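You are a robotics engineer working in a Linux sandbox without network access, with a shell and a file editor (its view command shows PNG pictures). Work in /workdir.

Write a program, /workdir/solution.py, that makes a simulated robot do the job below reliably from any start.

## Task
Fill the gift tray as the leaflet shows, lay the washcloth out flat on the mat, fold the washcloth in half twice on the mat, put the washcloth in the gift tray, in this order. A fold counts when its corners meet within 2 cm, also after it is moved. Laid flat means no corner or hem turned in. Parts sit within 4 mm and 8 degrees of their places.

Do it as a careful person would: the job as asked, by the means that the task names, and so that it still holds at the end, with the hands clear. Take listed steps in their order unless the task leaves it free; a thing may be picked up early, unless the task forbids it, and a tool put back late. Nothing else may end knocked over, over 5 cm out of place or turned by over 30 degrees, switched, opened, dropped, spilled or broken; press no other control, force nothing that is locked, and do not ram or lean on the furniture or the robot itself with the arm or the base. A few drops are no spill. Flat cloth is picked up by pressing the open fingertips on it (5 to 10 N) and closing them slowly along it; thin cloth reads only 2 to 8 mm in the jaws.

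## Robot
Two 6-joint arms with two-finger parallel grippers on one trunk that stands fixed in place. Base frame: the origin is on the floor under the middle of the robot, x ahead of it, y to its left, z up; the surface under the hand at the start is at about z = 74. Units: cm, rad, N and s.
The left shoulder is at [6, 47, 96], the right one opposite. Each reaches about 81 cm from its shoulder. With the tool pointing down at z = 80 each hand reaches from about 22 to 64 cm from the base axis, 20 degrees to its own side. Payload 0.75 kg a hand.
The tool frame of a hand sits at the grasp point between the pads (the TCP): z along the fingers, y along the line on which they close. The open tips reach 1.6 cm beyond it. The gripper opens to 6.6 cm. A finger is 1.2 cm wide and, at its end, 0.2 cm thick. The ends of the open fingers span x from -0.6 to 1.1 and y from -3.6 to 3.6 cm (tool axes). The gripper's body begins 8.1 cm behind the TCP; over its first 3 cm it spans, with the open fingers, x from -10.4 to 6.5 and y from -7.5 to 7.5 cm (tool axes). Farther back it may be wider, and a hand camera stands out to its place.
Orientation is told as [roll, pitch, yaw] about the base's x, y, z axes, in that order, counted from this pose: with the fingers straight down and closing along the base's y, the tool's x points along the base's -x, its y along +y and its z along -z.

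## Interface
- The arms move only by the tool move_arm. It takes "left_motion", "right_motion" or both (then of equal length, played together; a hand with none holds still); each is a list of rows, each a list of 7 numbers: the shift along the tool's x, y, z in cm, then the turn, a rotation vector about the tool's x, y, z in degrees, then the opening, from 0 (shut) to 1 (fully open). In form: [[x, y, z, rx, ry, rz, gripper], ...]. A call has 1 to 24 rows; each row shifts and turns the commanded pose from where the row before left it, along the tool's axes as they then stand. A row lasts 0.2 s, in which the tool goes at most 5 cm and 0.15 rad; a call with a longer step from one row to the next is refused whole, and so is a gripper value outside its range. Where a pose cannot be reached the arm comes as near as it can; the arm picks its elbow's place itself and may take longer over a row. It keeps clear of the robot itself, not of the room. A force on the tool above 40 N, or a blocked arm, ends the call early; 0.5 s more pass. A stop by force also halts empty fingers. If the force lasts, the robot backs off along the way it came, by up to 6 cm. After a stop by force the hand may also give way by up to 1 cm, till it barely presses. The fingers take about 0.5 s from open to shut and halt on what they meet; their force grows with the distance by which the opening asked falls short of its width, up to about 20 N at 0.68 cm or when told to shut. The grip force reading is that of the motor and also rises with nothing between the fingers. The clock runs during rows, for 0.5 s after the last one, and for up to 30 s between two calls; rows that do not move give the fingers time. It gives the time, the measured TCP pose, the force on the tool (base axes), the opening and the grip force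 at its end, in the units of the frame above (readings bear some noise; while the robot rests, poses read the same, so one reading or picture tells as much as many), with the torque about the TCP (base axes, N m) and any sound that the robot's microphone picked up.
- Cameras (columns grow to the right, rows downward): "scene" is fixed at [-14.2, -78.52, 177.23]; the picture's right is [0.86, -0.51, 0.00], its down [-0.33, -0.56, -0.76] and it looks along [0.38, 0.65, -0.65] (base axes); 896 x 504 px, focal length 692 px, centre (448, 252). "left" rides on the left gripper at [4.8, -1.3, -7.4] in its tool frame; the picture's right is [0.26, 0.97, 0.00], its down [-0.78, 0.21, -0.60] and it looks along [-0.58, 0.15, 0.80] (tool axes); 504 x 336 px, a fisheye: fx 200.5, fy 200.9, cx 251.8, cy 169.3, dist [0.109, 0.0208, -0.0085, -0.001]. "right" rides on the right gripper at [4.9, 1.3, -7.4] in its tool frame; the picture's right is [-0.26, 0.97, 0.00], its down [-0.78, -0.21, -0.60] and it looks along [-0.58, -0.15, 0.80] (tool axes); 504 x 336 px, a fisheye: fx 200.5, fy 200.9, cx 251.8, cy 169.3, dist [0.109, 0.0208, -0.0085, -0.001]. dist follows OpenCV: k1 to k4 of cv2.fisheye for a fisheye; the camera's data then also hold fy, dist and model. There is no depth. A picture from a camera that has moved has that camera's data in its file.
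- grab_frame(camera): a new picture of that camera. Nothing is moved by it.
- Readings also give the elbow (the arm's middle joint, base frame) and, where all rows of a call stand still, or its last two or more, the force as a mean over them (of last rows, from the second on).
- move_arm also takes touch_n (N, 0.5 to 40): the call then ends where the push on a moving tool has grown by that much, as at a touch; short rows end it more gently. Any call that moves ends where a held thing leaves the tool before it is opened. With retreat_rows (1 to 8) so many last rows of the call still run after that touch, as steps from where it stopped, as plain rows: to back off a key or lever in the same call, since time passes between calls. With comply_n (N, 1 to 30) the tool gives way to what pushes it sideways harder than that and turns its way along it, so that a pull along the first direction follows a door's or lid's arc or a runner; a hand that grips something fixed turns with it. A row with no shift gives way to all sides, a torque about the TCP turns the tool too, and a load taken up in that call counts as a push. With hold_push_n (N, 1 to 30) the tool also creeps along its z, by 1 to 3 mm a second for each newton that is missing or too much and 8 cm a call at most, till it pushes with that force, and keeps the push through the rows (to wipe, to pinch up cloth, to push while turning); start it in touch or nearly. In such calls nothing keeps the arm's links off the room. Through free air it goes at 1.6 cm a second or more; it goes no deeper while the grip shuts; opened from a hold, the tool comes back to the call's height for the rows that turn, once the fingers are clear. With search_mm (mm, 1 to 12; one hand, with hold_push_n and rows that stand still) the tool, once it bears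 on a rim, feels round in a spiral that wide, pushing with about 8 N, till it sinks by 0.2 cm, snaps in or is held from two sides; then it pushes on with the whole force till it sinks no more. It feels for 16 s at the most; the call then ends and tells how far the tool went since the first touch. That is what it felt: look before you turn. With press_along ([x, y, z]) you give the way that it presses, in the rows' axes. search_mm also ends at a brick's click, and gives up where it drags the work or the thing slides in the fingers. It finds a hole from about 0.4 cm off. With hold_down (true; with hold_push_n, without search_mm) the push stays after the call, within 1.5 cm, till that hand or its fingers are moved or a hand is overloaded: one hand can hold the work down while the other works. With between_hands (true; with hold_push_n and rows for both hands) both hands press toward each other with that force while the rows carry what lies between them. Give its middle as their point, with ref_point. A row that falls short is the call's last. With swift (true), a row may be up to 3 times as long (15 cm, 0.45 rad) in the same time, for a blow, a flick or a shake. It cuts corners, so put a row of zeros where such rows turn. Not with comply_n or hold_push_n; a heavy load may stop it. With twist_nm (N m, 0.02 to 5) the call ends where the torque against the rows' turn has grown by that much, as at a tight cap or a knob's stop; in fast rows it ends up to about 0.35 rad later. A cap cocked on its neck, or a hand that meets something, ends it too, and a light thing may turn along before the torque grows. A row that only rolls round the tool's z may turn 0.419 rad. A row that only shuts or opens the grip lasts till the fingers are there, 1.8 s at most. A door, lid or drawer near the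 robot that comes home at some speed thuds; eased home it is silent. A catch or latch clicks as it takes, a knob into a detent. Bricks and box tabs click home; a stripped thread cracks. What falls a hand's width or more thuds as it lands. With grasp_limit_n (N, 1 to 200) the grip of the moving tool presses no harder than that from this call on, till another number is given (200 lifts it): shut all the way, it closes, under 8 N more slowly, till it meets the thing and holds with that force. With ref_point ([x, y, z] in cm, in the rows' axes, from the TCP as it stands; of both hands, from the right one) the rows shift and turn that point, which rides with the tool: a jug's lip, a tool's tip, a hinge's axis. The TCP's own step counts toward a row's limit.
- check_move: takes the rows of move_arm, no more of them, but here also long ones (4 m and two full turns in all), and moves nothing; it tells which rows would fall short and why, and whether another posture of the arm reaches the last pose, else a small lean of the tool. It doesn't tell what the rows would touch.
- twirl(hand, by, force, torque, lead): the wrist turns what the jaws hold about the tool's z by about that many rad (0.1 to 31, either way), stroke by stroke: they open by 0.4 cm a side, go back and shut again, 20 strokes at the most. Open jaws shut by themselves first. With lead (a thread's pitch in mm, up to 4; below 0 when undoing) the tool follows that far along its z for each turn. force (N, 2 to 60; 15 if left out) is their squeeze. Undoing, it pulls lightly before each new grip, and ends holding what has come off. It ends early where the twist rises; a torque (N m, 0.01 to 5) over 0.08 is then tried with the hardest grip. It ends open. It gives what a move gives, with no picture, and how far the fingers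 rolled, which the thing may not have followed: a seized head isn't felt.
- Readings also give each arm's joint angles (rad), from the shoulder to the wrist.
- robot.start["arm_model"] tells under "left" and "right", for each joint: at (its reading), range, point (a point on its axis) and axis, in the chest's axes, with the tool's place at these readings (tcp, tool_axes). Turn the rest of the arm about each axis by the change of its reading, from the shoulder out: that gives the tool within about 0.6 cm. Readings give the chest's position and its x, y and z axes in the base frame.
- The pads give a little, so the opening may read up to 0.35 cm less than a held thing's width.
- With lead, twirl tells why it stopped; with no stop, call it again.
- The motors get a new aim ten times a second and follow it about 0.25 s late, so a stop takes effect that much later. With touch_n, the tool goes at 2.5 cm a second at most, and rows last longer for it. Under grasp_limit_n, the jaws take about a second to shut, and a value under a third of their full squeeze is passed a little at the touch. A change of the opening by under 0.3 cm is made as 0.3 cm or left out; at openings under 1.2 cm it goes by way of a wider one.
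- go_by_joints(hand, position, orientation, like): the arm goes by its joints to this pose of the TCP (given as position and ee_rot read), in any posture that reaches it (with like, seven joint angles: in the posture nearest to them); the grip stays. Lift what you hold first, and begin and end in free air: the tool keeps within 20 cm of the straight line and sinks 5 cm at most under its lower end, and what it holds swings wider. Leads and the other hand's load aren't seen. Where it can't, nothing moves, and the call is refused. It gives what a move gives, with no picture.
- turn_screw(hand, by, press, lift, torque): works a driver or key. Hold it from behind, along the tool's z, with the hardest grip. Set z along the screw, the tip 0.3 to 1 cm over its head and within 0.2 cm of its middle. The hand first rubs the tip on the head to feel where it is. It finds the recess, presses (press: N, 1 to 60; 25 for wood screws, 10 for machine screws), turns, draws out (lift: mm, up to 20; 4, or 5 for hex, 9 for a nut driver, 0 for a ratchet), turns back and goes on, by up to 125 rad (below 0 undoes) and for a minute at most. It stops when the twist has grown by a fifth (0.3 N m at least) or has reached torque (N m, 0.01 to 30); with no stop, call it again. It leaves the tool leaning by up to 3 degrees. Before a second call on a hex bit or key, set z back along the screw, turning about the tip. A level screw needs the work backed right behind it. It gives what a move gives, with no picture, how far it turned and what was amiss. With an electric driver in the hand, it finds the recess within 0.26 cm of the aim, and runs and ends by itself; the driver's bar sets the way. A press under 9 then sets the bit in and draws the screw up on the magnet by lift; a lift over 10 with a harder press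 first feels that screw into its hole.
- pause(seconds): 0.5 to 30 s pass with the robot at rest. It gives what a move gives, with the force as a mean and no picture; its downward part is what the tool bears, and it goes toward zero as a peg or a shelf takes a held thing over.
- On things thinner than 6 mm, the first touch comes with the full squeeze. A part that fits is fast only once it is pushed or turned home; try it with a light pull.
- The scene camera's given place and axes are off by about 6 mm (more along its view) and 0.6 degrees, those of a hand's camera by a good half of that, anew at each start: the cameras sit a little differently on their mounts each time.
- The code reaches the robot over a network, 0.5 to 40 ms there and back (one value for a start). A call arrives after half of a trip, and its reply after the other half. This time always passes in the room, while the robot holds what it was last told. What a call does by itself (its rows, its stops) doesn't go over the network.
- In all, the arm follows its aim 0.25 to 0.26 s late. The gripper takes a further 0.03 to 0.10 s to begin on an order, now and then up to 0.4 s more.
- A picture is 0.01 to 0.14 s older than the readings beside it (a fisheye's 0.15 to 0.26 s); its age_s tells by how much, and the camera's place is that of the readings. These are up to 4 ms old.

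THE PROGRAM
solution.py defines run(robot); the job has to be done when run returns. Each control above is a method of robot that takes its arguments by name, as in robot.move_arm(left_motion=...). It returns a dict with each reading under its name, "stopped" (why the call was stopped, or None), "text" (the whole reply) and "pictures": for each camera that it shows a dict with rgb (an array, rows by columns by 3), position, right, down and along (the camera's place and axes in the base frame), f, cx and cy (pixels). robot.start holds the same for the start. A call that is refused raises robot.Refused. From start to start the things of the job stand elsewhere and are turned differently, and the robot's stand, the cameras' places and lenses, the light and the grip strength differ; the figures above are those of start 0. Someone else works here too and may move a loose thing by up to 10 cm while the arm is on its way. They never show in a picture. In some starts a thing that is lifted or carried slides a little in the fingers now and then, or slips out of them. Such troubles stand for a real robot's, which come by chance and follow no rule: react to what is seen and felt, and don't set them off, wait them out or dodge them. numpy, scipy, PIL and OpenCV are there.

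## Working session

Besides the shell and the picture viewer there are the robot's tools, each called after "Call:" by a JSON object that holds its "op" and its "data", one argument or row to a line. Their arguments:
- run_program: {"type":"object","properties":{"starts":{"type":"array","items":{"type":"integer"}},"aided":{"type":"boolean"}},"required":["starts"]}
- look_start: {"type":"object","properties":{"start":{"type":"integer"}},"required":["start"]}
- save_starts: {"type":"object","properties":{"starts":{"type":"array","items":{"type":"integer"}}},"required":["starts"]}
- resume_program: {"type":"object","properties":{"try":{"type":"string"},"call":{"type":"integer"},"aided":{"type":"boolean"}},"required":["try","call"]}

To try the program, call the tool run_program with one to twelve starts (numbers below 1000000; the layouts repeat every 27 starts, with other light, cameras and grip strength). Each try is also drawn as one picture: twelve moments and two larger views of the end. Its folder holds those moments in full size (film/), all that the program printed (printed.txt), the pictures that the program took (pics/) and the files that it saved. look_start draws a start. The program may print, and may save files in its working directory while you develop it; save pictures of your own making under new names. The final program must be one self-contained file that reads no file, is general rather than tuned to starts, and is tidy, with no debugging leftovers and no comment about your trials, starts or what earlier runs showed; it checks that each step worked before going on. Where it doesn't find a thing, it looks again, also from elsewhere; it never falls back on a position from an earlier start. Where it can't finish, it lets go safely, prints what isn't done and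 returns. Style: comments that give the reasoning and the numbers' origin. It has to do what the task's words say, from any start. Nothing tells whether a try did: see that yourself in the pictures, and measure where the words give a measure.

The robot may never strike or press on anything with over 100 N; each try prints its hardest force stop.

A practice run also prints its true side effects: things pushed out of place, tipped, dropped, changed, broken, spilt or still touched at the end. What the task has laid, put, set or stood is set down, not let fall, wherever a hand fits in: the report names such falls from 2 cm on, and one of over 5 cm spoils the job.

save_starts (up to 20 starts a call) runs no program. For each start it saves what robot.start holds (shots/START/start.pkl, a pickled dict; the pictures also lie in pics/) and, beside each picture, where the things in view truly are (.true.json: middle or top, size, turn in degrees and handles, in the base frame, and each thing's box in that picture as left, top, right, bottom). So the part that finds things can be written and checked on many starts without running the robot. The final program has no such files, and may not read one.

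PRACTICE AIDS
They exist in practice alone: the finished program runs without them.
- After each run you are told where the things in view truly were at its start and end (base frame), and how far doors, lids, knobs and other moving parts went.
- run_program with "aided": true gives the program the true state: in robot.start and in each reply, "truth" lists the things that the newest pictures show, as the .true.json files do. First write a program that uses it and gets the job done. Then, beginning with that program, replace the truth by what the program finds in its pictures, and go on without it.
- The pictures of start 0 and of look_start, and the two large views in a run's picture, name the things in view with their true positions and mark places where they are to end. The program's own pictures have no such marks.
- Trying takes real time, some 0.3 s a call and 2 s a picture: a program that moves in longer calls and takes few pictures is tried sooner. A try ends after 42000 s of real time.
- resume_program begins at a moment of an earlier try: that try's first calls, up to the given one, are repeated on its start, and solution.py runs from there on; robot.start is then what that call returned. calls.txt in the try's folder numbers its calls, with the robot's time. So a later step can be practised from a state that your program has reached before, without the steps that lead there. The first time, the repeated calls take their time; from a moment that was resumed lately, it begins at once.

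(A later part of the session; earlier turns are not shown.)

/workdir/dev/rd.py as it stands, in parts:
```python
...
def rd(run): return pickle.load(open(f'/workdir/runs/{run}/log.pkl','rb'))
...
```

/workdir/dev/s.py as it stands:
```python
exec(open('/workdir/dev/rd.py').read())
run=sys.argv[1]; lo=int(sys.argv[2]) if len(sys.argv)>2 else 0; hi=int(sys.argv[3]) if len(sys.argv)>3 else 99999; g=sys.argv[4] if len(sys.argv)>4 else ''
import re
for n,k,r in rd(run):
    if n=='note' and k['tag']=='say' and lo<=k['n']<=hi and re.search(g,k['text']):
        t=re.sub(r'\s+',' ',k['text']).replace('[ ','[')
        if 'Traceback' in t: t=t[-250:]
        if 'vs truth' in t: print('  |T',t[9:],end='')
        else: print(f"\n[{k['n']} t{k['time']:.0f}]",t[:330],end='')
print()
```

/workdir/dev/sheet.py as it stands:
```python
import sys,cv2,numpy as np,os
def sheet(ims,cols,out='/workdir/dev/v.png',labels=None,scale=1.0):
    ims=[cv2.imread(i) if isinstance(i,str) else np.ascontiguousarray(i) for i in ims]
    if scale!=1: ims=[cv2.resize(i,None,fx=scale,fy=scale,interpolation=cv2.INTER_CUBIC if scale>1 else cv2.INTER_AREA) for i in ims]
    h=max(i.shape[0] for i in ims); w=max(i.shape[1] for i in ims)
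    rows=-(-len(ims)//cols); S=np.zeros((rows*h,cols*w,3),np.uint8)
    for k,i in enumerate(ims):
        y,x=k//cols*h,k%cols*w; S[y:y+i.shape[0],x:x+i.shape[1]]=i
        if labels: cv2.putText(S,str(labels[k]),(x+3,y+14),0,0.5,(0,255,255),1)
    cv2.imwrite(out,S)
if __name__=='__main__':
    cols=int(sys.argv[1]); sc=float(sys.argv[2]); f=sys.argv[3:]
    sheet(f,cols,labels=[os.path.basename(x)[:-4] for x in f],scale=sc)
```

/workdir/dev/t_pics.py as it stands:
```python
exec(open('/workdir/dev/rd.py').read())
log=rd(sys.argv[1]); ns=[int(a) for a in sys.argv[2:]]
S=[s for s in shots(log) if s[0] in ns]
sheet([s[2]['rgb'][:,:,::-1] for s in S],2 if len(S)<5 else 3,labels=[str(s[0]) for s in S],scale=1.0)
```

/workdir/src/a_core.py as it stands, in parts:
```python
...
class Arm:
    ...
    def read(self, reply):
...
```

```bash
cd /workdir; python3 dev/t_pics.py 025_start304 254 257 260 263 271 274 277 280; python3 dev/s.py 025_start301 110 130 | cut -c1-200; python3 - <<'E'
exec(open('/workdir/dev/rd.py').read())
for run,ns,name in (('025_start304',(254,257,263,271,280,316),'honey soap'),('025_start301',(100,108,114,122,125,128),'wooden insert')):
    log=rd(run); n=0
    for nm,k,r in log:
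        if nm not in('note','start'):
            n+=1
            for a in r.get('truth') or []:
                if a['name']==name and ns[0]<=n<=ns[-1]: print(run,n,{k:a[k] for k in a if k in('centre','yaw','tilt','size')})
E
```

```text
[114 t139] refit insert [-0.03 0.07 0.03 0.14 0.04 0. ] 0.91 306  |T  [0. 0.02 0.03] -0.4
[118 t143] take insert [-0.65 -0.41 -0.82] [0. -1.3 6.1]
[119 t144] LOST the right hand missed the insert
025_start304 254 {'centre': [39.8, -66.9, 75.6], 'size': [6.0, 2.2, 4.8], 'yaw': 11.0, 'tilt': 90}
025_start304 255 {'centre': [39.8, -66.9, 75.6], 'size': [6.0, 2.2, 4.8], 'yaw': 11.0, 'tilt': 90}
025_start304 256 {'centre': [39.8, -66.9, 75.6], 'size': [6.0, 2.2, 4.8], 'yaw': 11.0, 'tilt': 90}
025_start304 257 {'centre': [39.8, -66.9, 75.6], 'size': [6.0, 2.2, 4.8], 'yaw': 11.0, 'tilt': 90}
025_start304 258 {'centre': [39.8, -66.9, 75.6], 'size': [6.0, 2.2, 4.8], 'yaw': 11.0, 'tilt': 90}
025_start304 259 {'centre': [39.8, -66.9, 75.6], 'size': [6.0, 2.2, 4.8], 'yaw': 11.0, 'tilt': 90}
025_start304 260 {'centre': [39.8, -66.9, 75.6], 'size': [6.0, 2.2, 4.8], 'yaw': 11.0, 'tilt': 90}
025_start304 261 {'centre': [39.8, -66.9, 75.6], 'size': [6.0, 2.2, 4.8], 'yaw': 11.0, 'tilt': 90}
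025_start304 262 {'centre': [39.8, -66.9, 75.6], 'size': [6.0, 2.2, 4.8], 'yaw': 11.0, 'tilt': 90}
025_start304 263 {'centre': [39.8, -66.9, 75.6], 'size': [6.0, 2.2, 4.8], 'yaw': 11.0, 'tilt': 90}
025_start304 264 {'centre': [39.7, -66.5, 75.6], 'size': [6.0, 2.2, 4.8], 'yaw': 15.0, 'tilt': 90}
025_start304 265 {'centre': [39.6, -66.5, 75.6], 'size': [6.0, 2.2, 4.8], 'yaw': 16.0, 'tilt': 90}
025_start304 266 {'centre': [39.5, -66.3, 75.6], 'size': [6.0, 2.2, 4.8], 'yaw': 18.0, 'tilt': 90}
025_start304 267 {'centre': [39.3, -65.8, 75.6], 'size': [6.0, 2.2, 4.8], 'yaw': 23.0, 'tilt': 90}
025_start304 268 {'centre': [39.3, -65.8, 75.6], 'size': [6.0, 2.2, 4.8], 'yaw': 23.0, 'tilt': 90}
025_start304 269 {'centre': [39.3, -65.8, 75.6], 'size': [6.0, 2.2, 4.8], 'yaw': 23.0, 'tilt': 90}
025_start304 270 {'centre': [39.3, -65.8, 75.6], 'size': [6.0, 2.2, 4.8], 'yaw': 23.0, 'tilt': 90}
025_start304 271 {'centre': [39.3, -65.8, 75.6], 'size': [6.0, 2.2, 4.8], 'yaw': 23.0, 'tilt': 90}
025_start304 272 {'centre': [39.3, -65.8, 75.6], 'size': [6.0, 2.2, 4.8], 'yaw': 23.0, 'tilt': 90}
025_start304 273 {'centre': [39.3, -65.8, 75.6], 'size': [6.0, 2.2, 4.8], 'yaw': 23.0, 'tilt': 90}
025_start304 274 {'centre': [39.3, -65.8, 75.6], 'size': [6.0, 2.2, 4.8], 'yaw': 23.0, 'tilt': 90}
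025_start304 275 {'centre': [39.3, -65.8, 75.6], 'size': [6.0, 2.2, 4.8], 'yaw': 23.0, 'tilt': 90}
025_start304 276 {'centre': [39.3, -65.8, 75.6], 'size': [6.0, 2.2, 4.8], 'yaw': 23.0, 'tilt': 90}
025_start304 277 {'centre': [39.3, -65.8, 75.6], 'size': [6.0, 2.2, 4.8], 'yaw': 23.0, 'tilt': 90}
025_start304 278 {'centre': [39.3, -65.8, 75.6], 'size': [6.0, 2.2, 4.8], 'yaw': 23.0, 'tilt': 90}
025_start304 279 {'centre': [39.3, -65.8, 75.6], 'size': [6.0, 2.2, 4.8], 'yaw': 23.0, 'tilt': 90}
025_start304 280 {'centre': [39.3, -65.8, 75.6], 'size': [6.0, 2.2, 4.8], 'yaw': 23.0, 'tilt': 90}
025_start304 281 {'centre': [39.3, -65.8, 75.6], 'size': [6.0, 2.2, 4.8], 'yaw': 23.0, 'tilt': 90}
025_start304 282 {'centre': [39.3, -65.8, 75.6], 'size': [6.0, 2.2, 4.8], 'yaw': 23.0, 'tilt': 90}
025_start304 283 {'centre': [39.3, -65.8, 75.6], 'size': [6.0, 2.2, 4.8], 'yaw': 23.0, 'tilt': 90}
025_start304 284 {'centre': [39.3, -65.8, 75.6], 'size': [6.0, 2.2, 4.8], 'yaw': 23.0, 'tilt': 90}
025_start304 285 {'centre': [39.3, -65.8, 75.6], 'size': [6.0, 2.2, 4.8], 'yaw': 23.0, 'tilt': 90}
025_start304 286 {'centre': [39.3, -65.8, 75.6], 'size': [6.0, 2.2, 4.8], 'yaw': 23.0, 'tilt': 90}
025_start304 287 {'centre': [39.3, -65.8, 75.6], 'size': [6.0, 2.2, 4.8], 'yaw': 23.0, 'tilt': 90}
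025_start304 288 {'centre': [39.3, -65.8, 75.6], 'size': [6.0, 2.2, 4.8], 'yaw': 23.0, 'tilt': 90}
025_start304 289 {'centre': [39.3, -65.8, 75.6], 'size': [6.0, 2.2, 4.8], 'yaw': 23.0, 'tilt': 90}
025_start304 290 {'centre': [39.3, -65.8, 75.6], 'size': [6.0, 2.2, 4.8], 'yaw': 23.0, 'tilt': 90}
025_start304 291 {'centre': [39.3, -65.8, 75.6], 'size': [6.0, 2.2, 4.8], 'yaw': 23.0, 'tilt': 90}
025_start304 292 {'centre': [39.3, -65.8, 75.6], 'size': [6.0, 2.2, 4.8], 'yaw': 23.0, 'tilt': 90}
025_start304 293 {'centre': [39.3, -65.8, 75.6], 'size': [6.0, 2.2, 4.8], 'yaw': 23.0, 'tilt': 90}
025_start304 294 {'centre': [39.3, -65.8, 75.6], 'size': [6.0, 2.2, 4.8], 'yaw': 23.0, 'tilt': 90}
025_start304 295 {'centre': [39.3, -65.8, 75.6], 'size': [6.0, 2.2, 4.8], 'yaw': 23.0, 'tilt': 90}
025_start304 296 {'centre': [39.3, -65.8, 75.6], 'size': [6.0, 2.2, 4.8], 'yaw': 23.0, 'tilt': 90}
025_start304 297 {'centre': [39.3, -65.8, 75.6], 'size': [6.0, 2.2, 4.8], 'yaw': 23.0, 'tilt': 90}
025_start304 298 {'centre': [39.3, -65.8, 75.6], 'size': [6.0, 2.2, 4.8], 'yaw': 23.0, 'tilt': 90}
025_start304 299 {'centre': [39.3, -65.8, 75.6], 'size': [6.0, 2.2, 4.8], 'yaw': 23.0, 'tilt': 90}
025_start304 300 {'centre': [39.3, -65.8, 75.6], 'size': [6.0, 2.2, 4.8], 'yaw': 23.0, 'tilt': 90}
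025_start304 301 {'centre': [39.3, -65.8, 75.6], 'size': [6.0, 2.2, 4.8], 'yaw': 23.0, 'tilt': 90}
025_start304 302 {'centre': [39.3, -65.8, 75.6], 'size': [6.0, 2.2, 4.8], 'yaw': 23.0, 'tilt': 90}
025_start304 303 {'centre': [39.3, -65.8, 75.6], 'size': [6.0, 2.2, 4.8], 'yaw': 23.0, 'tilt': 90}
025_start304 304 {'centre': [39.3, -65.8, 75.6], 'size': [6.0, 2.2, 4.8], 'yaw': 23.0, 'tilt': 90}
025_start304 305 {'centre': [39.3, -65.8, 75.6], 'size': [6.0, 2.2, 4.8], 'yaw': 23.0, 'tilt': 90}
025_start304 306 {'centre': [39.3, -65.8, 75.6], 'size': [6.0, 2.2, 4.8], 'yaw': 23.0, 'tilt': 90}
025_start304 307 {'centre': [39.3, -65.8, 75.6], 'size': [6.0, 2.2, 4.8], 'yaw': 23.0, 'tilt': 90}
025_start304 308 {'centre': [39.3, -65.8, 75.6], 'size': [6.0, 2.2, 4.8], 'yaw': 23.0, 'tilt': 90}
025_start304 309 {'centre': [39.3, -65.8, 75.6], 'size': [6.0, 2.2, 4.8], 'yaw': 23.0, 'tilt': 90}
025_start304 310 {'centre': [39.3, -65.8, 75.6], 'size': [6.0, 2.2, 4.8], 'yaw': 23.0, 'tilt': 90}
025_start304 311 {'centre': [39.3, -65.8, 75.6], 'size': [6.0, 2.2, 4.8], 'yaw': 23.0, 'tilt': 90}
025_start304 312 {'centre': [39.3, -65.8, 75.6], 'size': [6.0, 2.2, 4.8], 'yaw': 23.0, 'tilt': 90}
025_start304 313 {'centre': [39.3, -65.8, 75.6], 'size': [6.0, 2.2, 4.8], 'yaw': 23.0, 'tilt': 90}
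025_start304 314 {'centre': [39.3, -65.8, 75.6], 'size': [6.0, 2.2, 4.8], 'yaw': 23.0, 'tilt': 90}
025_start304 315 {'centre': [39.3, -65.8, 75.6], 'size': [6.0, 2.2, 4.8], 'yaw': 23.0, 'tilt': 90}
025_start304 316 {'centre': [39.3, -65.8, 75.6], 'size': [6.0, 2.2, 4.8], 'yaw': 23.0, 'tilt': 90}
025_start301 100 {'centre': [33.1, -0.2, 77.2], 'size': [19.8, 5.8, 3.0], 'yaw': -83.0, 'tilt': 1}
025_start301 101 {'centre': [33.1, -0.3, 75.7], 'size': [19.8, 5.8, 3.0], 'yaw': -83.0, 'tilt': 0}
025_start301 102 {'centre': [33.1, -0.3, 75.7], 'size': [19.8, 5.8, 3.0], 'yaw': -83.0, 'tilt': 0}
025_start301 103 {'centre': [33.1, -0.3, 75.7], 'size': [19.8, 5.8, 3.0], 'yaw': -83.0, 'tilt': 0}
025_start301 104 {'centre': [33.1, -0.3, 75.7], 'size': [19.8, 5.8, 3.0], 'yaw': -83.0, 'tilt': 0}
025_start301 105 {'centre': [33.1, -0.3, 75.7], 'size': [19.8, 5.8, 3.0], 'yaw': -83.0, 'tilt': 0}
025_start301 106 {'centre': [33.1, -0.3, 75.7], 'size': [19.8, 5.8, 3.0], 'yaw': -83.0, 'tilt': 0}
025_start301 107 {'centre': [33.1, -0.3, 75.7], 'size': [19.8, 5.8, 3.0], 'yaw': -83.0, 'tilt': 0}
025_start301 108 {'centre': [33.1, -0.3, 75.7], 'size': [19.8, 5.8, 3.0], 'yaw': -83.0, 'tilt': 0}
025_start301 109 {'centre': [33.1, -0.3, 75.7], 'size': [19.8, 5.8, 3.0], 'yaw': -83.0, 'tilt': 0}
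025_start301 110 {'centre': [33.1, -0.3, 75.7], 'size': [19.8, 5.8, 3.0], 'yaw': -83.0, 'tilt': 0}
025_start301 111 {'centre': [33.1, -0.3, 75.7], 'size': [19.8, 5.8, 3.0], 'yaw': -83.0, 'tilt': 0}
025_start301 112 {'centre': [33.1, -0.3, 75.7], 'size': [19.8, 5.8, 3.0], 'yaw': -83.0, 'tilt': 0}
025_start301 113 {'centre': [33.1, -0.3, 75.7], 'size': [19.8, 5.8, 3.0], 'yaw': -83.0, 'tilt': 0}
025_start301 114 {'centre': [33.1, -0.3, 75.7], 'size': [19.8, 5.8, 3.0], 'yaw': -83.0, 'tilt': 0}
025_start301 115 {'centre': [33.1, -0.3, 75.7], 'size': [19.8, 5.8, 3.0], 'yaw': -83.0, 'tilt': 0}
025_start301 116 {'centre': [33.1, -0.3, 75.7], 'size': [19.8, 5.8, 3.0], 'yaw': -83.0, 'tilt': 0}
025_start301 117 {'centre': [33.1, -0.3, 75.7], 'size': [19.8, 5.8, 3.0], 'yaw': -83.0, 'tilt': 0}
025_start301 118 {'centre': [33.1, -0.3, 75.7], 'size': [19.8, 5.8, 3.0], 'yaw': -83.0, 'tilt': 0}
025_start301 119 {'centre': [33.1, -0.3, 75.7], 'size': [19.8, 5.8, 3.0], 'yaw': -83.0, 'tilt': 0}
025_start301 120 {'centre': [33.1, -0.3, 75.7], 'size': [19.8, 5.8, 3.0], 'yaw': -83.0, 'tilt': 0}
025_start301 121 {'centre': [33.1, -0.3, 75.7], 'size': [19.8, 5.8, 3.0], 'yaw': -83.0, 'tilt': 0}
025_start301 122 {'centre': [33.1, -0.3, 75.7], 'size': [19.8, 5.8, 3.0], 'yaw': -83.0, 'tilt': 0}
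025_start301 123 {'centre': [33.1, -0.3, 75.7], 'size': [19.8, 5.8, 3.0], 'yaw': -83.0, 'tilt': 0}
025_start301 124 {'centre': [33.1, -0.3, 75.7], 'size': [19.8, 5.8, 3.0], 'yaw': -83.0, 'tilt': 0}
025_start301 125 {'centre': [33.1, -0.3, 75.7], 'size': [19.8, 5.8, 3.0], 'yaw': -83.0, 'tilt': 0}
025_start301 126 {'centre': [33.1, -0.3, 75.7], 'size': [19.8, 5.8, 3.0], 'yaw': -83.0, 'tilt': 0}
025_start301 127 {'centre': [33.1, -0.3, 75.7], 'size': [19.8, 5.8, 3.0], 'yaw': -83.0, 'tilt': 0}
025_start301 128 {'centre': [33.1, -0.3, 75.7], 'size': [19.8, 5.8, 3.0], 'yaw': -83.0, 'tilt': 0}
```

View /workdir/dev/v.png

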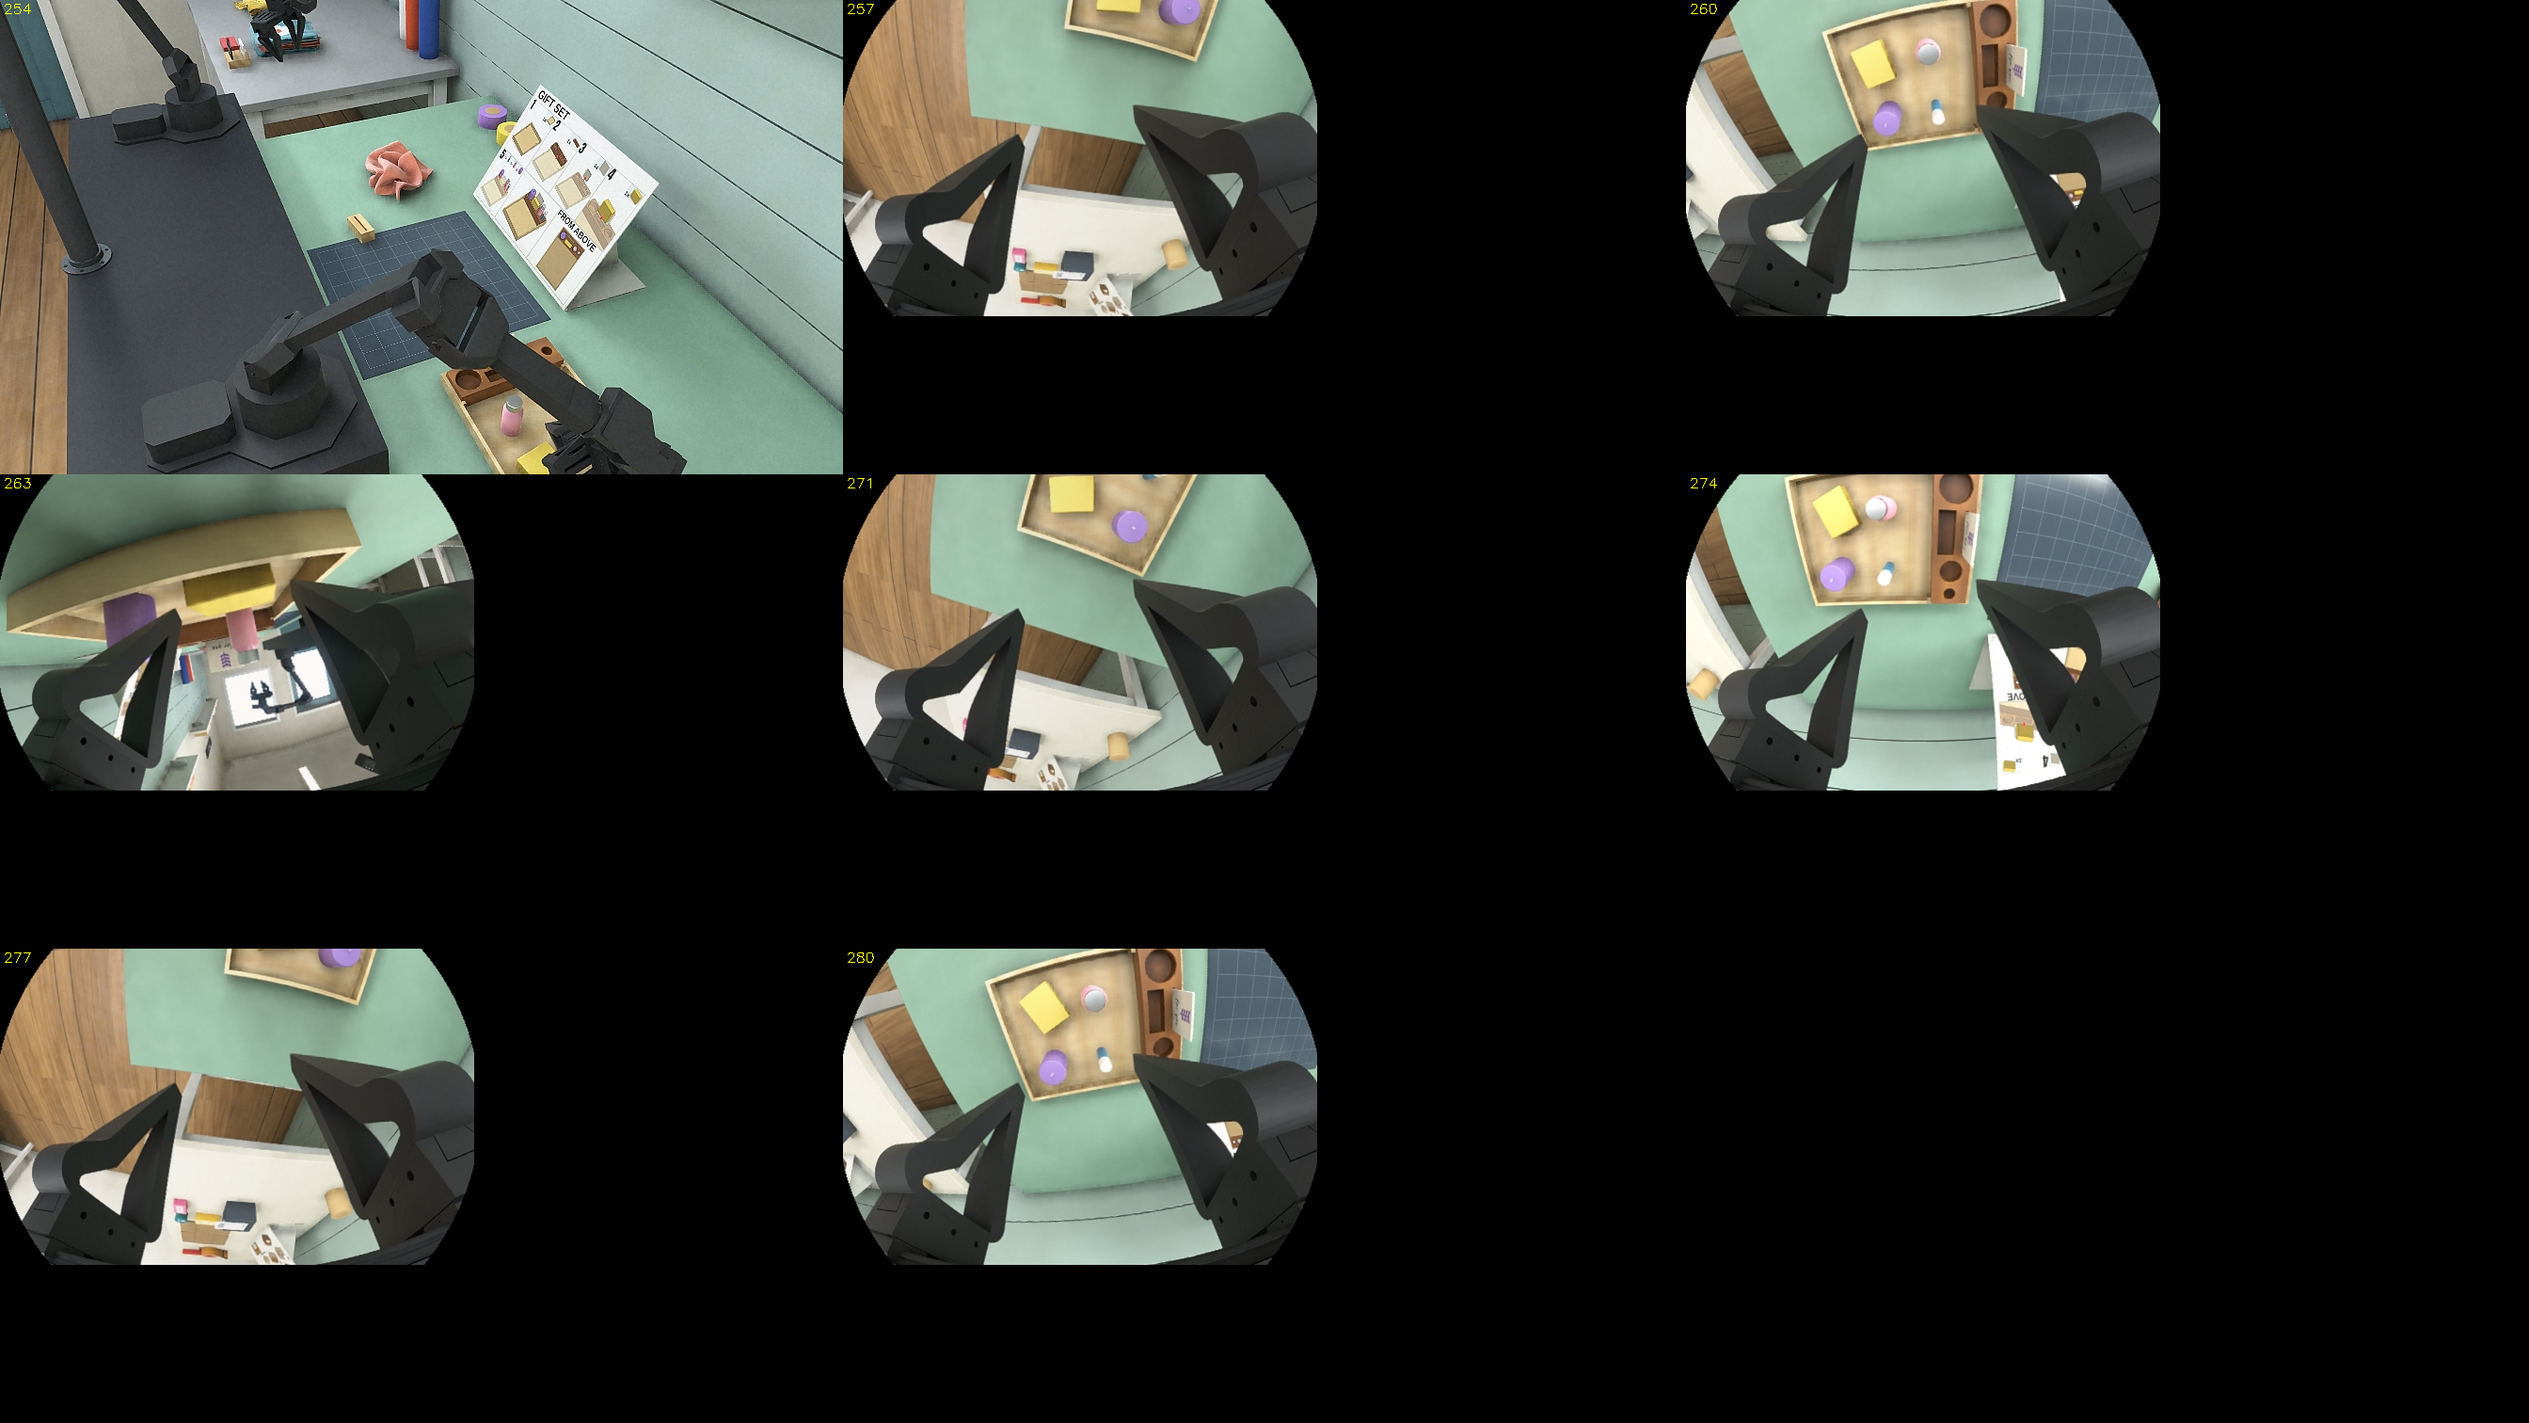

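```bash
cd /workdir; cat dev/e13.py | head -90; python3 dev/t_nud.py 024_start271 024_start280 024_start283 024_start296 2>&1 | head -70
```

```text
# ---- whole job with inspection, and nudge experiments ----
LIMIT = {False: 690, True: 880}
FULL = [12, 7, 4, 21, 23]; ORDER = [1, 10, 13, 26] + FULL
class TimeUp(Exception): pass
def cloth_truth():
    w = LOG.truth['washcloth']; return apply(G, w['own_corners']), w['lies_open']
def report(tag, **k):
    C, o = cloth_truth(); LOG.note('state', name=tag, C=C, open=o, B=apply(G, LOG.truth['washcloth']['corners']), centre=apply(G, LOG.truth['washcloth']['centre']), **k); return C
def gaps(C): return np.sort(cdist(C[:, :2], C[:, :2])[np.triu_indices(4, 1)]).round(2)
_see = Spreader.see_cloth
def see_cloth(self):
    if LOG.time > self.limit and not self.late: raise TimeUp()
    n = LOG.n; o = _see(self); LOG.note('outline', first=n, points=o.points, real=o.real, truth=cloth_truth()); report('seen'); return o
Spreader.see_cloth = see_cloth
Folder.late = False
def stage(self, tag, arm=None, **k):
    arm = arm or self.folding_arm(); report(tag, tip=tips_of(arm.tool), w=arm.width, F=arm.force, lean=round(lean_of(arm.tool)), **k)
Folder.stage = stage
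_inspect = Folder.inspect
def inspect(self, corner, offsets):
    n = LOG.n; _inspect(self, corner, offsets); report('inspect', first=n, stage=corner.stage, point=corner.point, axes=corner.axes, sights=self.layers.sights[corner.stage], order=self.order)
Folder.inspect = inspect
_judge = Folder.judge
def judge(self, least):
    _judge(self, least); report('judged', odds=self.layers.odds(), guess=[c.mean(0) for c in Layers.corners(self.layers.luck)], stages=list(self.layers.sights))
Folder.judge = judge
def press_shift(p, tag, plan, z, pinch, **k):
    """plan: arm -> (point, closing, shift)"""
    opening = 2.4 if pinch else 3.0; poses = {}
    for arm, (point, closing, shift) in plan.items():
        found = p.easiest_pinch(arm, np.r_[point[:2], MAT_TOP + 0.5], closing, opening)
        if found is None: say('no nudge pose'); return
        poses[arm] = raised(found[0], z - 0.5)
    def st(name): report('nudge', kind=tag, phase=name, z=z, pinch=pinch, order=p.order, tips={a.name: tips_of(a.tool) for a in plan}, F={a.name: a.force for a in plan}, w={a.name: a.width for a in plan}, shift={a.name: v[2] for a, v in plan.items()}, near=p.folding_arm().name, **k)
    p.go({a: [raised(M, 5.0 - z)] for a, M in poses.items()}, 20, openings={a: opening for a in plan}); st('before')
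    p.go({a: [raised(M, 1.3), M] for a, M in poses.items()}, 5, free=False); st('pressed')
    if pinch:
        p.grip(list(plan), 0); st('shut')
        p.go({a: [raised(M, 1.7), shifted(M, plan[a][2] + 1.7 * UP), shifted(M, plan[a][2] + 1.0 * UP)] for a, M in poses.items()}, 4, free=False); st('shifted')
        p.grip(list(plan), 2.4)
    else:
        p.go({a: [shifted(M, plan[a][2])] for a, M in poses.items()}, 2, free=False); st('shifted')
    p.go({a: [raised(a.tool, 5.0 - z)] for a in plan}, 8); st('done')
STRIP = [(2.5, 1.2, 0), (10, 0.6, 0), (2.5, 0.6, 0), (11, -0.1, 1), (4.0, 0.9, 0), (10, 0.1, 0), (2.5, 0.1, 0)]
def nudge_strip(p, count, first):
    far, near = p.open_corners; way, out = far.first, far.second; arm = p.folding_arm(); other = p.other(arm)
    p.rise(arm); p.rise(other); p.go({a: [p.carrying(a, c.at(-4, -8, 11), 0)] for a, c in ((arm, near), (other, far))})
    for k in range(count):
        C = cloth_truth()[0][p.order]; a, b = (C[3] - C[0]) @ out, (C[2] - C[1]) @ out
        goal = np.array([(1.05, -1.0), (0.2, -1.2), (1.0, 0.2), (1.9, -0.2)][(count - 1 - k) % 2 * (1 + (k + first) // 2 % 3)])
        miss = np.clip(goal - (a, b), -2, 2); miss = np.array([[26, 4], [4, 26]]) / 30 @ miss
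        c, z, pinch = STRIP[(first + k) % len(STRIP)]
        plan = {h: ((C[i] + C[j]) / 2 + s * 4 * way - (15.2 - c) * out, way, d * out) for h, i, j, s, d in ((arm, 0, 3, 1, miss[0]), (other, 1, 2, -1, miss[1]))}
        press_shift(p, 'strip', plan, z, pinch, c=c, way=way, out=out)
    for a in p.arms: p.rise(a)
PACKET = [(0, 2.3, 0), (1, 1.6, 0), (0, 1.5, 0), (1, 1.0, 0), (1, 0.4, 1)]
def nudge_packet(p, count, first):
    (corner,) = p.open_corners; way, out = corner.first, corner.second; arm = p.nearest(corner.at(-7, -7, 0))
    p.rise(p.other(arm)); p.travel(arm, p.carrying(arm, corner.at(-7, -7, 11), 0))
    for k in range(count):
        C = cloth_truth()[0][p.order]; c, z, pinch = PACKET[(first + k) % len(PACKET)]; mean = C.mean(0)
        if c == 0:
            d = (C[1] + C[2] - C[0] - C[3]) @ way / 2; plan = {arm: (mean - 12 * way - 7.5 * out, out, np.sign(d) * np.clip(abs(d), 0.8, 1.8) * way)}
        else:
            d = level(C[1:].mean(0) - C[0]); plan = {arm: (C[0] - 4 * way - 4 * out, out if abs(d @ way) > abs(d @ out) else way, unit(d) * np.clip(norm(d), 0.8, 1.8))}
        press_shift(p, 'packet', plan, z, pinch, c=c, way=way, out=out)
    p.rise(arm)
def carry_on_mat(p):
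    (corner,) = p.open_corners; arm = p.right; out = corner.second
    p.tray_lays = lambda corner, yaw: [(0, None, None, None)]
    try: yaw = p.take_packet(corner)
    finally: del p.tray_lays
    p.go({arm: p.packet_path(corner.at(*PACKET_GRIP, 0), out, yaw, PACKET_LAY)}, 10); p.stage('claid', arm)
    p.release([arm], 1.5 * out, 4.5); p.stage('cdone', arm); inside = p.in_tray; p.in_tray = lambda points: np.ndim(points) > 1 or inside(points)
    try: p.check_packet(IN_TRAY, corner.first, out, 0)
    finally: del p.in_tray
def cloth_main(p, lay):
    count = ORDER.index(lay) if lay in ORDER else lay; full = lay in FULL; p.limit = LIMIT[full]
    for turn in itertools.count():
        try:
            p.late = False
            if p.open_corners: say('UNFOLD'); p.unfold()
            corners = p.spread(); C = report('FLAT'); p.late = True
            # order: near lower (outer top), far lower (outer bottom), far upper, near upper
            side = p.folding_arm().side; p.order = [int(np.argmax(C[:, :2] @ v)) for v in ((1, side), (1, -side), (-1, -side), (-1, side))]
            if full and turn: return
            p.fold_once(corners); report('fold1'); p.check_strip(0)
            if not full or count % 2 == 0:
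                nudge_strip(p, 4 if full else 7, 2 * count + 3 * turn)
                if not full and turn == 0: continue
```

```bash
cd /workdir; cat dev/t_e14.py dev/t_mock14.py; python3 dev/t_e14.py 025_start307 025_start314 | cut -c1-170 | head -90
```

```text
exec(open('/workdir/dev/rd.py').read())
for f in sorted(sum([glob.glob(f'/workdir/runs/{r}*/log.pkl') for r in sys.argv[1:]],[])):
    log=pickle.load(open(f,'rb')); print('==',f); line=''
    for n,k,r in log:
        if n=='note' and k['tag']=='state' and k['name']=='lay':
            o=k['o']; C=np.array(k['C'])[k['order']]
            if k['phase']=='hang':
                if line: print(line)
                line=f"{k['n']:3d} {k['var']:9s} hang A{C[3,2]-C[0,2]:5.1f} B{C[2,2]-C[1,2]:5.1f} w {k['w'][0]:.2f},{k['w'][1]:.2f}"
            else: line+=f" | {k['phase'][:4]} a({o[0]:5.2f},{o[1]:5.2f}) b({o[2]:5.2f},{o[3]:5.2f})"
        elif n=='note' and k['tag']=='state' and k['name'] in('FLAT','fold1','released','cdone','judged'):
            if line: print(line); line=''
            C=np.array(k['C']); print('   ',k['n'],f"t{k['time']:.0f}",k['name'],np.sort(cdist(C[:,:2],C[:,:2])[np.triu_indices(4,1)]).round(2),k.get('odds',''))
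        elif n=='note' and k['tag']=='say' and k['text'][:4] in('LOST','CHOS','STOP','SHOR','cann','shor','Trac','UNFO'):
            if line: print(line); line=''
            print('   ',k['n'],f"t{k['time']:.0f}",k['text'][-400:])
    if line: print(line)
"""Kinematic mock of the cloth loop: reach problems and exceptions."""
import sys,os,time; sys.path.insert(0,'/workdir/dev'); sys.path.insert(0,'/workdir'); os.chdir('/tmp')
import solution as S, numpy as np, traceback, cv2
from mock import Mock
Real=S.Outline
class Fake(Real):
    def __init__(s,poly):
        P=np.c_[poly,np.full(len(poly),74.45)]; P=np.r_[P,P[:1]]; L=np.r_[0,np.cumsum(S.norm(np.diff(P,axis=0)))]; m=np.arange(0,L[-1],S.CELL)
        s.points=S.gaussian_filter1d(np.array([np.interp(m,L,a) for a in P.T]).T,1.2,axis=0,mode='wrap'); s.real=np.ones(len(m),bool); s.middle=s.points.mean(0); s.area=cv2.contourArea(np.float32(poly))
def rect(c,a,b,yaw=0): return S.apply(S.upright(c[0],c[1],74.45,yaw),S.rectangle(0,0,a,b,0))
_rep=S.report; FO=S.fold_once
args=sys.argv[1:]
S.Layers.sift=lambda s:None
for n in [int(a) for a in args] or S.ORDER:
    m=Mock(S,n); S.LOG=S.Logged(m); S.G=np.eye(4); p=S.Worker(S.LOG); p.mat=S.upright(*S.LOG.truth['mat']['top'],0); S.LIMIT={False:330,True:4300}
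    for a in p.arms: a.lag={1:np.zeros(6),-1:np.zeros(6)}; a.lose_aim()
    T=p.things; T[S.TRAY].settle(S.tpose('tray'),None); 'card rest' in S.LOG.truth and T[S.REST].settle(S.tpose('card rest'),None)
    sh=p.tray_shift(); T[S.TRAY].settle(S.shifted(T[S.TRAY].pose,sh),None); T[S.INSERT].settle(S.tpose('insert'),None)
    if n in S.FULL:
        T[S.INSERT].settle(T[S.TRAY].pose@S.BAY,T[S.TRAY])
        for g in S.GIFTS+(S.CARD,): T[g].settle(T[S.INSERT].pose@S.SEATS[g],T[S.INSERT])
    m.held={'left':1.0,'right':1.0}; ev=[f'mat {p.mat[0,3]:.0f},{p.mat[1,3]:.0f}']; t0=time.process_time()
    def look(a): a.view=S.View(m.start['pictures'][a.name],a.tool@a.mount(),a); a.view.balance(np.array([150.,180,150])); return a.view
    p.look=look; p.still_there=lambda *a:True
    def refit(thing,view): ev.append(f'ins{len(S.visible_edges(thing.shape,thing.pose,view,p.known(thing)))}'); return True
    ts=p.tray_stayed; p.tray_stayed=lambda v:(ts(v),True)[1]; S.audit=lambda *a:None
    st=dict(size=(29.7,29.7,9),at=None,C=np.zeros((4,3)))
    def poly():
        a,b,y=st['size']; return rect(p.cloth_at if st['at'] is None else st['at'],a,b,y)
    def outline(views,area,*a):
        o=Fake(poly()[:,:2])
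        if len(views)==1 and a: o.real=(views[0].at(views[0].clear,o.points)>0.99)
        return o
    S.Outline=outline
    def truth():
        P=poly(); a,b,_=st['size']; side=p.folding_arm().side
        if a<20<b: C=np.zeros((4,3)); N,F=(P[np.argmax(P[:,:2]@(-1,s))] for s in(side,-side)); C[p.order]=[N,F,F+(1.4,0,0),N-(1.3,0,0)]; return C,0.5
        if b<20: return p.open_corners[0].point+np.random.normal(0,0.3,(4,3)) if p.open_corners else P,0.25
        return P,1.0
    S.cloth_truth=truth
    S.LOG.truth['washcloth']=dict(corners=[[0,0,0]]*4,centre=[0,0,0]); m.tr[:]=[a for a in m.tr if a['name']!='washcloth']
    def report(tag,**k):
        if tag in('pressed','down','cshut','claid'): ev.append(f"{tag}:{k['lean']}{np.round(k['tip'][:2]).tolist()}")
        if tag=='lay' and k['phase']=='end': ev.append(k['var']+':'+','.join(str(round(np.degrees(np.arctan2(M[0,2],-M[2,2])))) for M in k['tools'].values()))
        if 0 and not(len(S.FULL)>9 and k['stage']<2 and len(k['sights'])==3): ev.append(f"I{k['stage']}"+str([tuple(int(round(v*14/e[2])) for v in e[:2]) for e,r in k["sights"] if e[:2].sum()>3])+str(len(k["sights"])).replace(' ',''))
        if tag=='released': st['size']=(15.3,15.3,0)
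        if tag=='cdone' and n in S.FULL: st['size']=(15.3,15.3,S.yaw_of(T[S.TRAY].pose))
        return _rep(tag,**k)
    S.report=report
    sp=p.span; p.span=lambda:min(sp(),26.6); mb=p.move_both
    def move_both(paths,*a,**k):
        for arm,path in paths.items():
            for M in path:
                if p.clashes(M,S.hand_solids(3,0.1),p.obstacles()): ev.append(f'CLASH{arm.name[0]}{M[:3,3].round()}')
                if arm.meets_plate(M): ev.append(f'PLATE{arm.name[0]}{M[:3,3].round()}')
                if S.apply(M,S.HAND_CORNERS[S.HAND_CORNERS[:,2]<-2])[:,2].min()<74.8: ev.append('LOW')
        r=mb(paths,*a,**k)
        if p.hands_meet({}) and abs(p.left.tool[2,3]-p.right.tool[2,3])<20: ev.append(f'MEET{p.left.tool[:3,3].round()}{p.right.tool[:3,3].round()}')
        return r
    p.move_both=move_both
    def after(name,size):
        f=getattr(p,name)
        def g(*a,**k):
            st['at']=poly().mean(0); r=f(*a,**k); st['size']=size or st['size']; st['at']=None; ev.append(name.split('_')[-1]); return r
        setattr(p,name,g)
    fo=FO
    def fold_once(*a):
        st['at']=poly().mean(0); fo(*a); st['size']=(15.3,29.8,0); st['at']=None; ev.append('once')
    S.fold_once=fold_once; after('slide',(29.7,29.7,1)); after('lay_from_one',(14,33,60)); after('lay_from_two',(29.7,29.7,8))
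    if len(S.FULL)>9:
        def unfold(): raise S.TimeUp()
        p.unfold=unfold
    p.cloth_at=p.cloth_centre()+(1.5,0,0); st['size']=(29.7,29.7,1)
    try: S.cloth_main(p,n)
    except S.TimeUp: pass
    except Exception: ev.append(traceback.format_exc()[-700:])
    print(n,' '.join(ev).replace('.0',''),'t',round(m.t),'cpu',round(time.process_time()-t0),[e[1]['text'] for e in S.LOG.log if e[0]=='note' and e[1].get('text','')[:4] in('LOST','cann','shor','CHOS')],flush=True)
== /workdir/runs/025_start307/log.pkl
    115 t141 FLAT [28.52 28.9  29.32 29.71 40.88 41.45] 
124 b65-30d4  hang A -0.6 B  2.5 w 0.46,0.44
    125 t162 SHORT ["left hand out of reach, approached as far as the arm can: row 4 (row 4: the arm would meet the robot's body; short by 0.7 cm and 0.0 rad)"]
    125 t162 short b65-30d4
127 b65-0d4   hang A -0.3 B  2.8 w 0.46,0.44
    128 t169 SHORT ["left hand out of reach, approached as far as the arm can: row 4 (row 4: the arm would meet the robot's body; short by 1.1 cm and 0.0 rad)"]
    128 t169 short b65-0d4
129 a-25b45   hang A  0.1 B  2.6 w 0.44,0.44 | end a( 1.00, 0.80) b( 1.01,-1.90) | unti a( 1.10, 0.80) b( 0.91,-1.70)
132 both45    hang A -0.5 B  2.7 w 0.44,0.46 | end a( 1.30, 1.10) b( 1.11,-2.00) | unti a( 1.30, 1.10) b( 1.01,-1.80)
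135 b0-45     hang A -0.3 B  3.0 w 0.46,0.46 | end a( 1.30, 0.80) b( 1.21,-2.40) | unti a( 1.30, 0.80) b( 1.21,-2.30)
138 based3    hang A -0.2 B  3.1 w 0.46,0.46 | end a( 0.99, 2.80) b( 1.20,-1.20)
140 base      hang A -0.3 B  2.9 w 0.46,0.46 | end a( 1.30, 0.90) b( 1.41,-2.89)
142 b30       hang A -0.4 B  2.9 w 0.46,0.46 | end a( 1.10, 0.90) b( 1.11,-2.20) | unti a( 1.10, 0.90) b( 1.21,-2.40)
145 b45       hang A -0.1 B  3.0 w 0.46,0.46 | end a( 1.10, 0.90) b( 1.11,-2.20) | unti a( 1.20, 0.90) b( 1.11,-2.50)
148 b45-0     hang A -0.3 B  3.0 w 0.46,0.46 | end a( 1.10, 0.80) b( 1.01,-2.70)
150 b45-30    hang A -0.3 B  2.9 w 0.46,0.46 | end a( 1.10, 0.90) b( 1.01,-2.20) | unti a( 1.10, 0.90) b( 1.11,-2.50)
153 b65-30    hang A -0.1 B  3.1 w 0.46,0.46
    154 t254 SHORT ["left hand out of reach, approached as far as the arm can: row 4 (row 4: the arm would meet the robot's body; short by 0.7 cm and 0.0 rad)"]
    154 t254 short b65-30
155 b60       hang A -0.1 B  3.1 w 0.46,0.46
    156 t260 SHORT ["left hand out of reach, approached as far as the arm can: row 5 (row 5: the arm would meet the robot's body; short by 1.5 cm and 0.0 rad)"]
    156 t260 short b60
157 b45d4     hang A -0.2 B  3.0 w 0.46,0.46 | end a( 0.90, 0.60) b( 0.91,-2.20) | unti a( 1.00, 0.60) b( 1.01,-2.20)
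    159 t271 CHOSEN ('a-25b45', True) [np.float64(1.9235384061671426)]
160 a-25b45   hang A  0.2 B  2.9 w 0.46,0.46 | end a( 0.80, 0.50) b( 0.71,-2.30) | unti a( 0.80, 0.50) b( 0.91,-2.40) | rele a( 0.90, 0.50) b( 0.91,-2.30)
    164 t284 fold1 [ 1.03  2.47 28.21 29.12 29.14 30.02] 
    191 t325 judged [ 1.03  2.47 28.21 29.12 29.14 30.02] 0.295
    207 t348 released [0.5  0.64 1.08 1.91 2.06 2.51] 
    232 t387 judged [0.5  0.64 1.08 1.91 2.06 2.51] 0.44
    248 t414 cdone [0.5  0.92 0.94 1.14 1.44 1.91] 
    272 t448 judged [0.5  0.92 0.94 1.14 1.44 1.91] 0.535
    272 t448 UNFOLD
    321 t518 FLAT [28.91 29.3  29.7  29.72 41.45 41.72] 
331 a-25b45   hang A  1.3 B  3.2 w 0.25,0.35 | end a( 2.80, 0.31) b( 0.42,-5.10) | unti a( 2.90, 0.41) b( 2.52,-4.09)
337 both45    hang A  0.5 B  2.9 w 0.25,0.37 | end a( 3.19, 1.71) b( 0.72,-4.80) | unti a( 3.09, 1.41) b( 3.01,-3.59)
343 b45d4     hang A  1.1 B  3.1 w 0.23,0.32 | end a( 2.70, 0.61) b( 1.61,-2.39) | unti a( 2.80, 0.41) b( 1.81,-2.59)
    346 t611 CHOSEN ('b45-30', False) [np.float64(2.4166091947189137)]
    346 t611 cannot b45-30
 | rele a( 2.90, 0.41) b( 2.11,-2.79)
    348 t614 fold1 [ 2.93  3.5  16.82 19.31 20.   22.36] 
    352 t620 LOST the washcloth is not folded in half
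    352 t620 UNFOLD
== /workdir/runs/025_start314/log.pkl
    92 t118 LOST the left hand missed the cloth
    117 t156 STOP stopped in row 1 (left hand): the held thing left the tool; the commanded pose is now the measured one
    117 t156 LOST a hand was stopped on its way
    169 t237 FLAT [28.15 28.6  29.12 29.82 40.18 41.59] 
178 b45-30    hang A -0.9 B  3.0 w 0.45,0.38 | end a( 1.19, 1.21) b( 1.02,-1.99) | unti a( 1.19, 1.21) b( 1.12,-2.39)
181 b65-30    hang A -0.2 B  2.5 w 0.38,0.38
    182 t267 SHORT ["left hand out of reach, approached as far as the arm can: row 4 (row 4: the arm would meet the robot's body; short by 0.6 cm and 0.0 rad)"]
    182 t267 short b65-30
183 b60       hang A -0.2 B  2.8 w 0.38,0.38
    184 t274 SHORT ["left hand out of reach, approached as far as the arm can: row 5 (row 5: the arm would meet the robot's body; short by 1.9 cm and 0.0 rad)"]
    184 t274 short b60
185 b45d4     hang A -0.1 B  2.9 w 0.38,0.38 | end a( 0.99, 0.81) b( 1.27, 2.61) | unti a( 1.19, 0.81) b( 1.38, 1.71)
188 b65-30d4  hang A  0.0 B  2.6 w 0.38,0.38
    189 t289 SHORT ["left hand out of reach, approached as far as the arm can: row 3 (row 3: the arm would meet the robot's body; short by 0.5 cm and 0.0 rad)"]
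    189 t289 short b65-30d4
190 b65-0d4   hang A  0.0 B  2.6 w 0.38,0.38
    191 t296 SHORT ["left hand out of reach, approached as far as the arm can: row 3 (row 3: the arm would meet the robot's body; short by 0.7 cm and 0.0 rad)"]
    191 t296 short b65-0d4
192 a-25b45   hang A  0.4 B  2.6 w 0.38,0.38 | end a( 0.99, 0.91) b( 0.82,-1.89) | unti a( 0.99, 0.91) b( 0.82,-2.09)
195 both45    hang A -0.3 B  2.6 w 0.38,0.38 | end a( 1.19, 1.01) b( 0.92,-2.19) | unti a( 1.29, 1.11) b( 0.92,-2.09)
198 b0-45     hang A  0.2 B  2.8 w 0.38,0.38 | end a( 1.29, 0.81) b( 1.02,-2.39) | unti a( 1.19, 0.91) b( 1.02,-2.39)
201 based3    hang A  0.2 B  2.9 w 0.38,0.38 | end a( 1.09, 0.91) b( 1.13,-2.59)
203 base      hang A  0.3 B  2.9 w 0.38,0.38 | end a( 0.99, 0.81) b( 0.92,-2.29)
205 b30       hang A  0.3 B  2.7 w 0.38,0.38 | end a( 0.69, 0.61) b( 0.82,-1.69) | unti a( 0.69, 0.61) b( 0.72,-2.19)
208 b45       hang A  0.4 B  2.5 w 0.38,0.38 | end a( 0.60, 0.31) b( 0.72,-1.99) | unti a( 0.70, 0.31) b( 0.72,-2.19)
211 b45-0     hang A  0.4 B  2.4 w 0.38,0.38 | end a( 0.60, 0.31) b( 0.72,-2.29)
    212 t364 CHOSEN ('b30', False) [np.float64(1.8788294228055975)]
213 b30       hang A  0.4 B  2.6 w 0.38,0.38 | end a( 0.60, 0.41) b( 0.82,-1.79) | rele a( 0.60, 0.41) b( 0.82,-1.79)
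    216 t374 fold1 [ 0.72  1.97 28.7  29.31 29.54 30.12] 
    243 t413 judged [ 0.72  1.97 28.7  29.31 29.54 30.12] 0.375
    259 t438 released [1.03 1.06 1.1  1.32 1.5  1.93] 
    283 t474 judged [1.03 1.06 1.1  1.32 1.5  1.93] 0.53
    299 t501 cdone [0.63 0.81 0.9  1.25 1.4  1.72] 
    323 t536 judged [0.63 0.81 0.9  1.25 1.4  1.72] 0.68
    323 t536 UNFOLD
    374 t613 FLAT [28.48 29.12 29.34 29.6  41.04 41.35] 
    382 t625 cannot b30
384 a-25b45   hang A  1.2 B  2.9 w 0.35,0.38 | end a( 2.70, 0.43) b( 0.14,-4.00) | unti a( 2.70, 0.43) b( 1.44,-4.09)
390 b45       hang A  1.1 B  2.9 w 0.26,0.35 | end a( 2.79, 0.93) b( 0.04,-4.10) | unti a( 2.89, 0.63) b( 0.54,-3.89)
    393 t677 CHOSEN ('b45d4', True) [np.float64(2.202271554554524)]
    396 t689 STOP stopped in row 5 (left hand): the held thing left the tool; the commanded pose is now the measured one
    396 t689 short b45d4
 | rele a( 2.48, 1.63) b( 3.43, 6.83)
    398 t692 fold1 [ 2.97  7.65 26.27 27.71 27.99 30.  ] 
    407 t703 LOST the washcloth is not folded in half
    407 t703 UNFOLD
```

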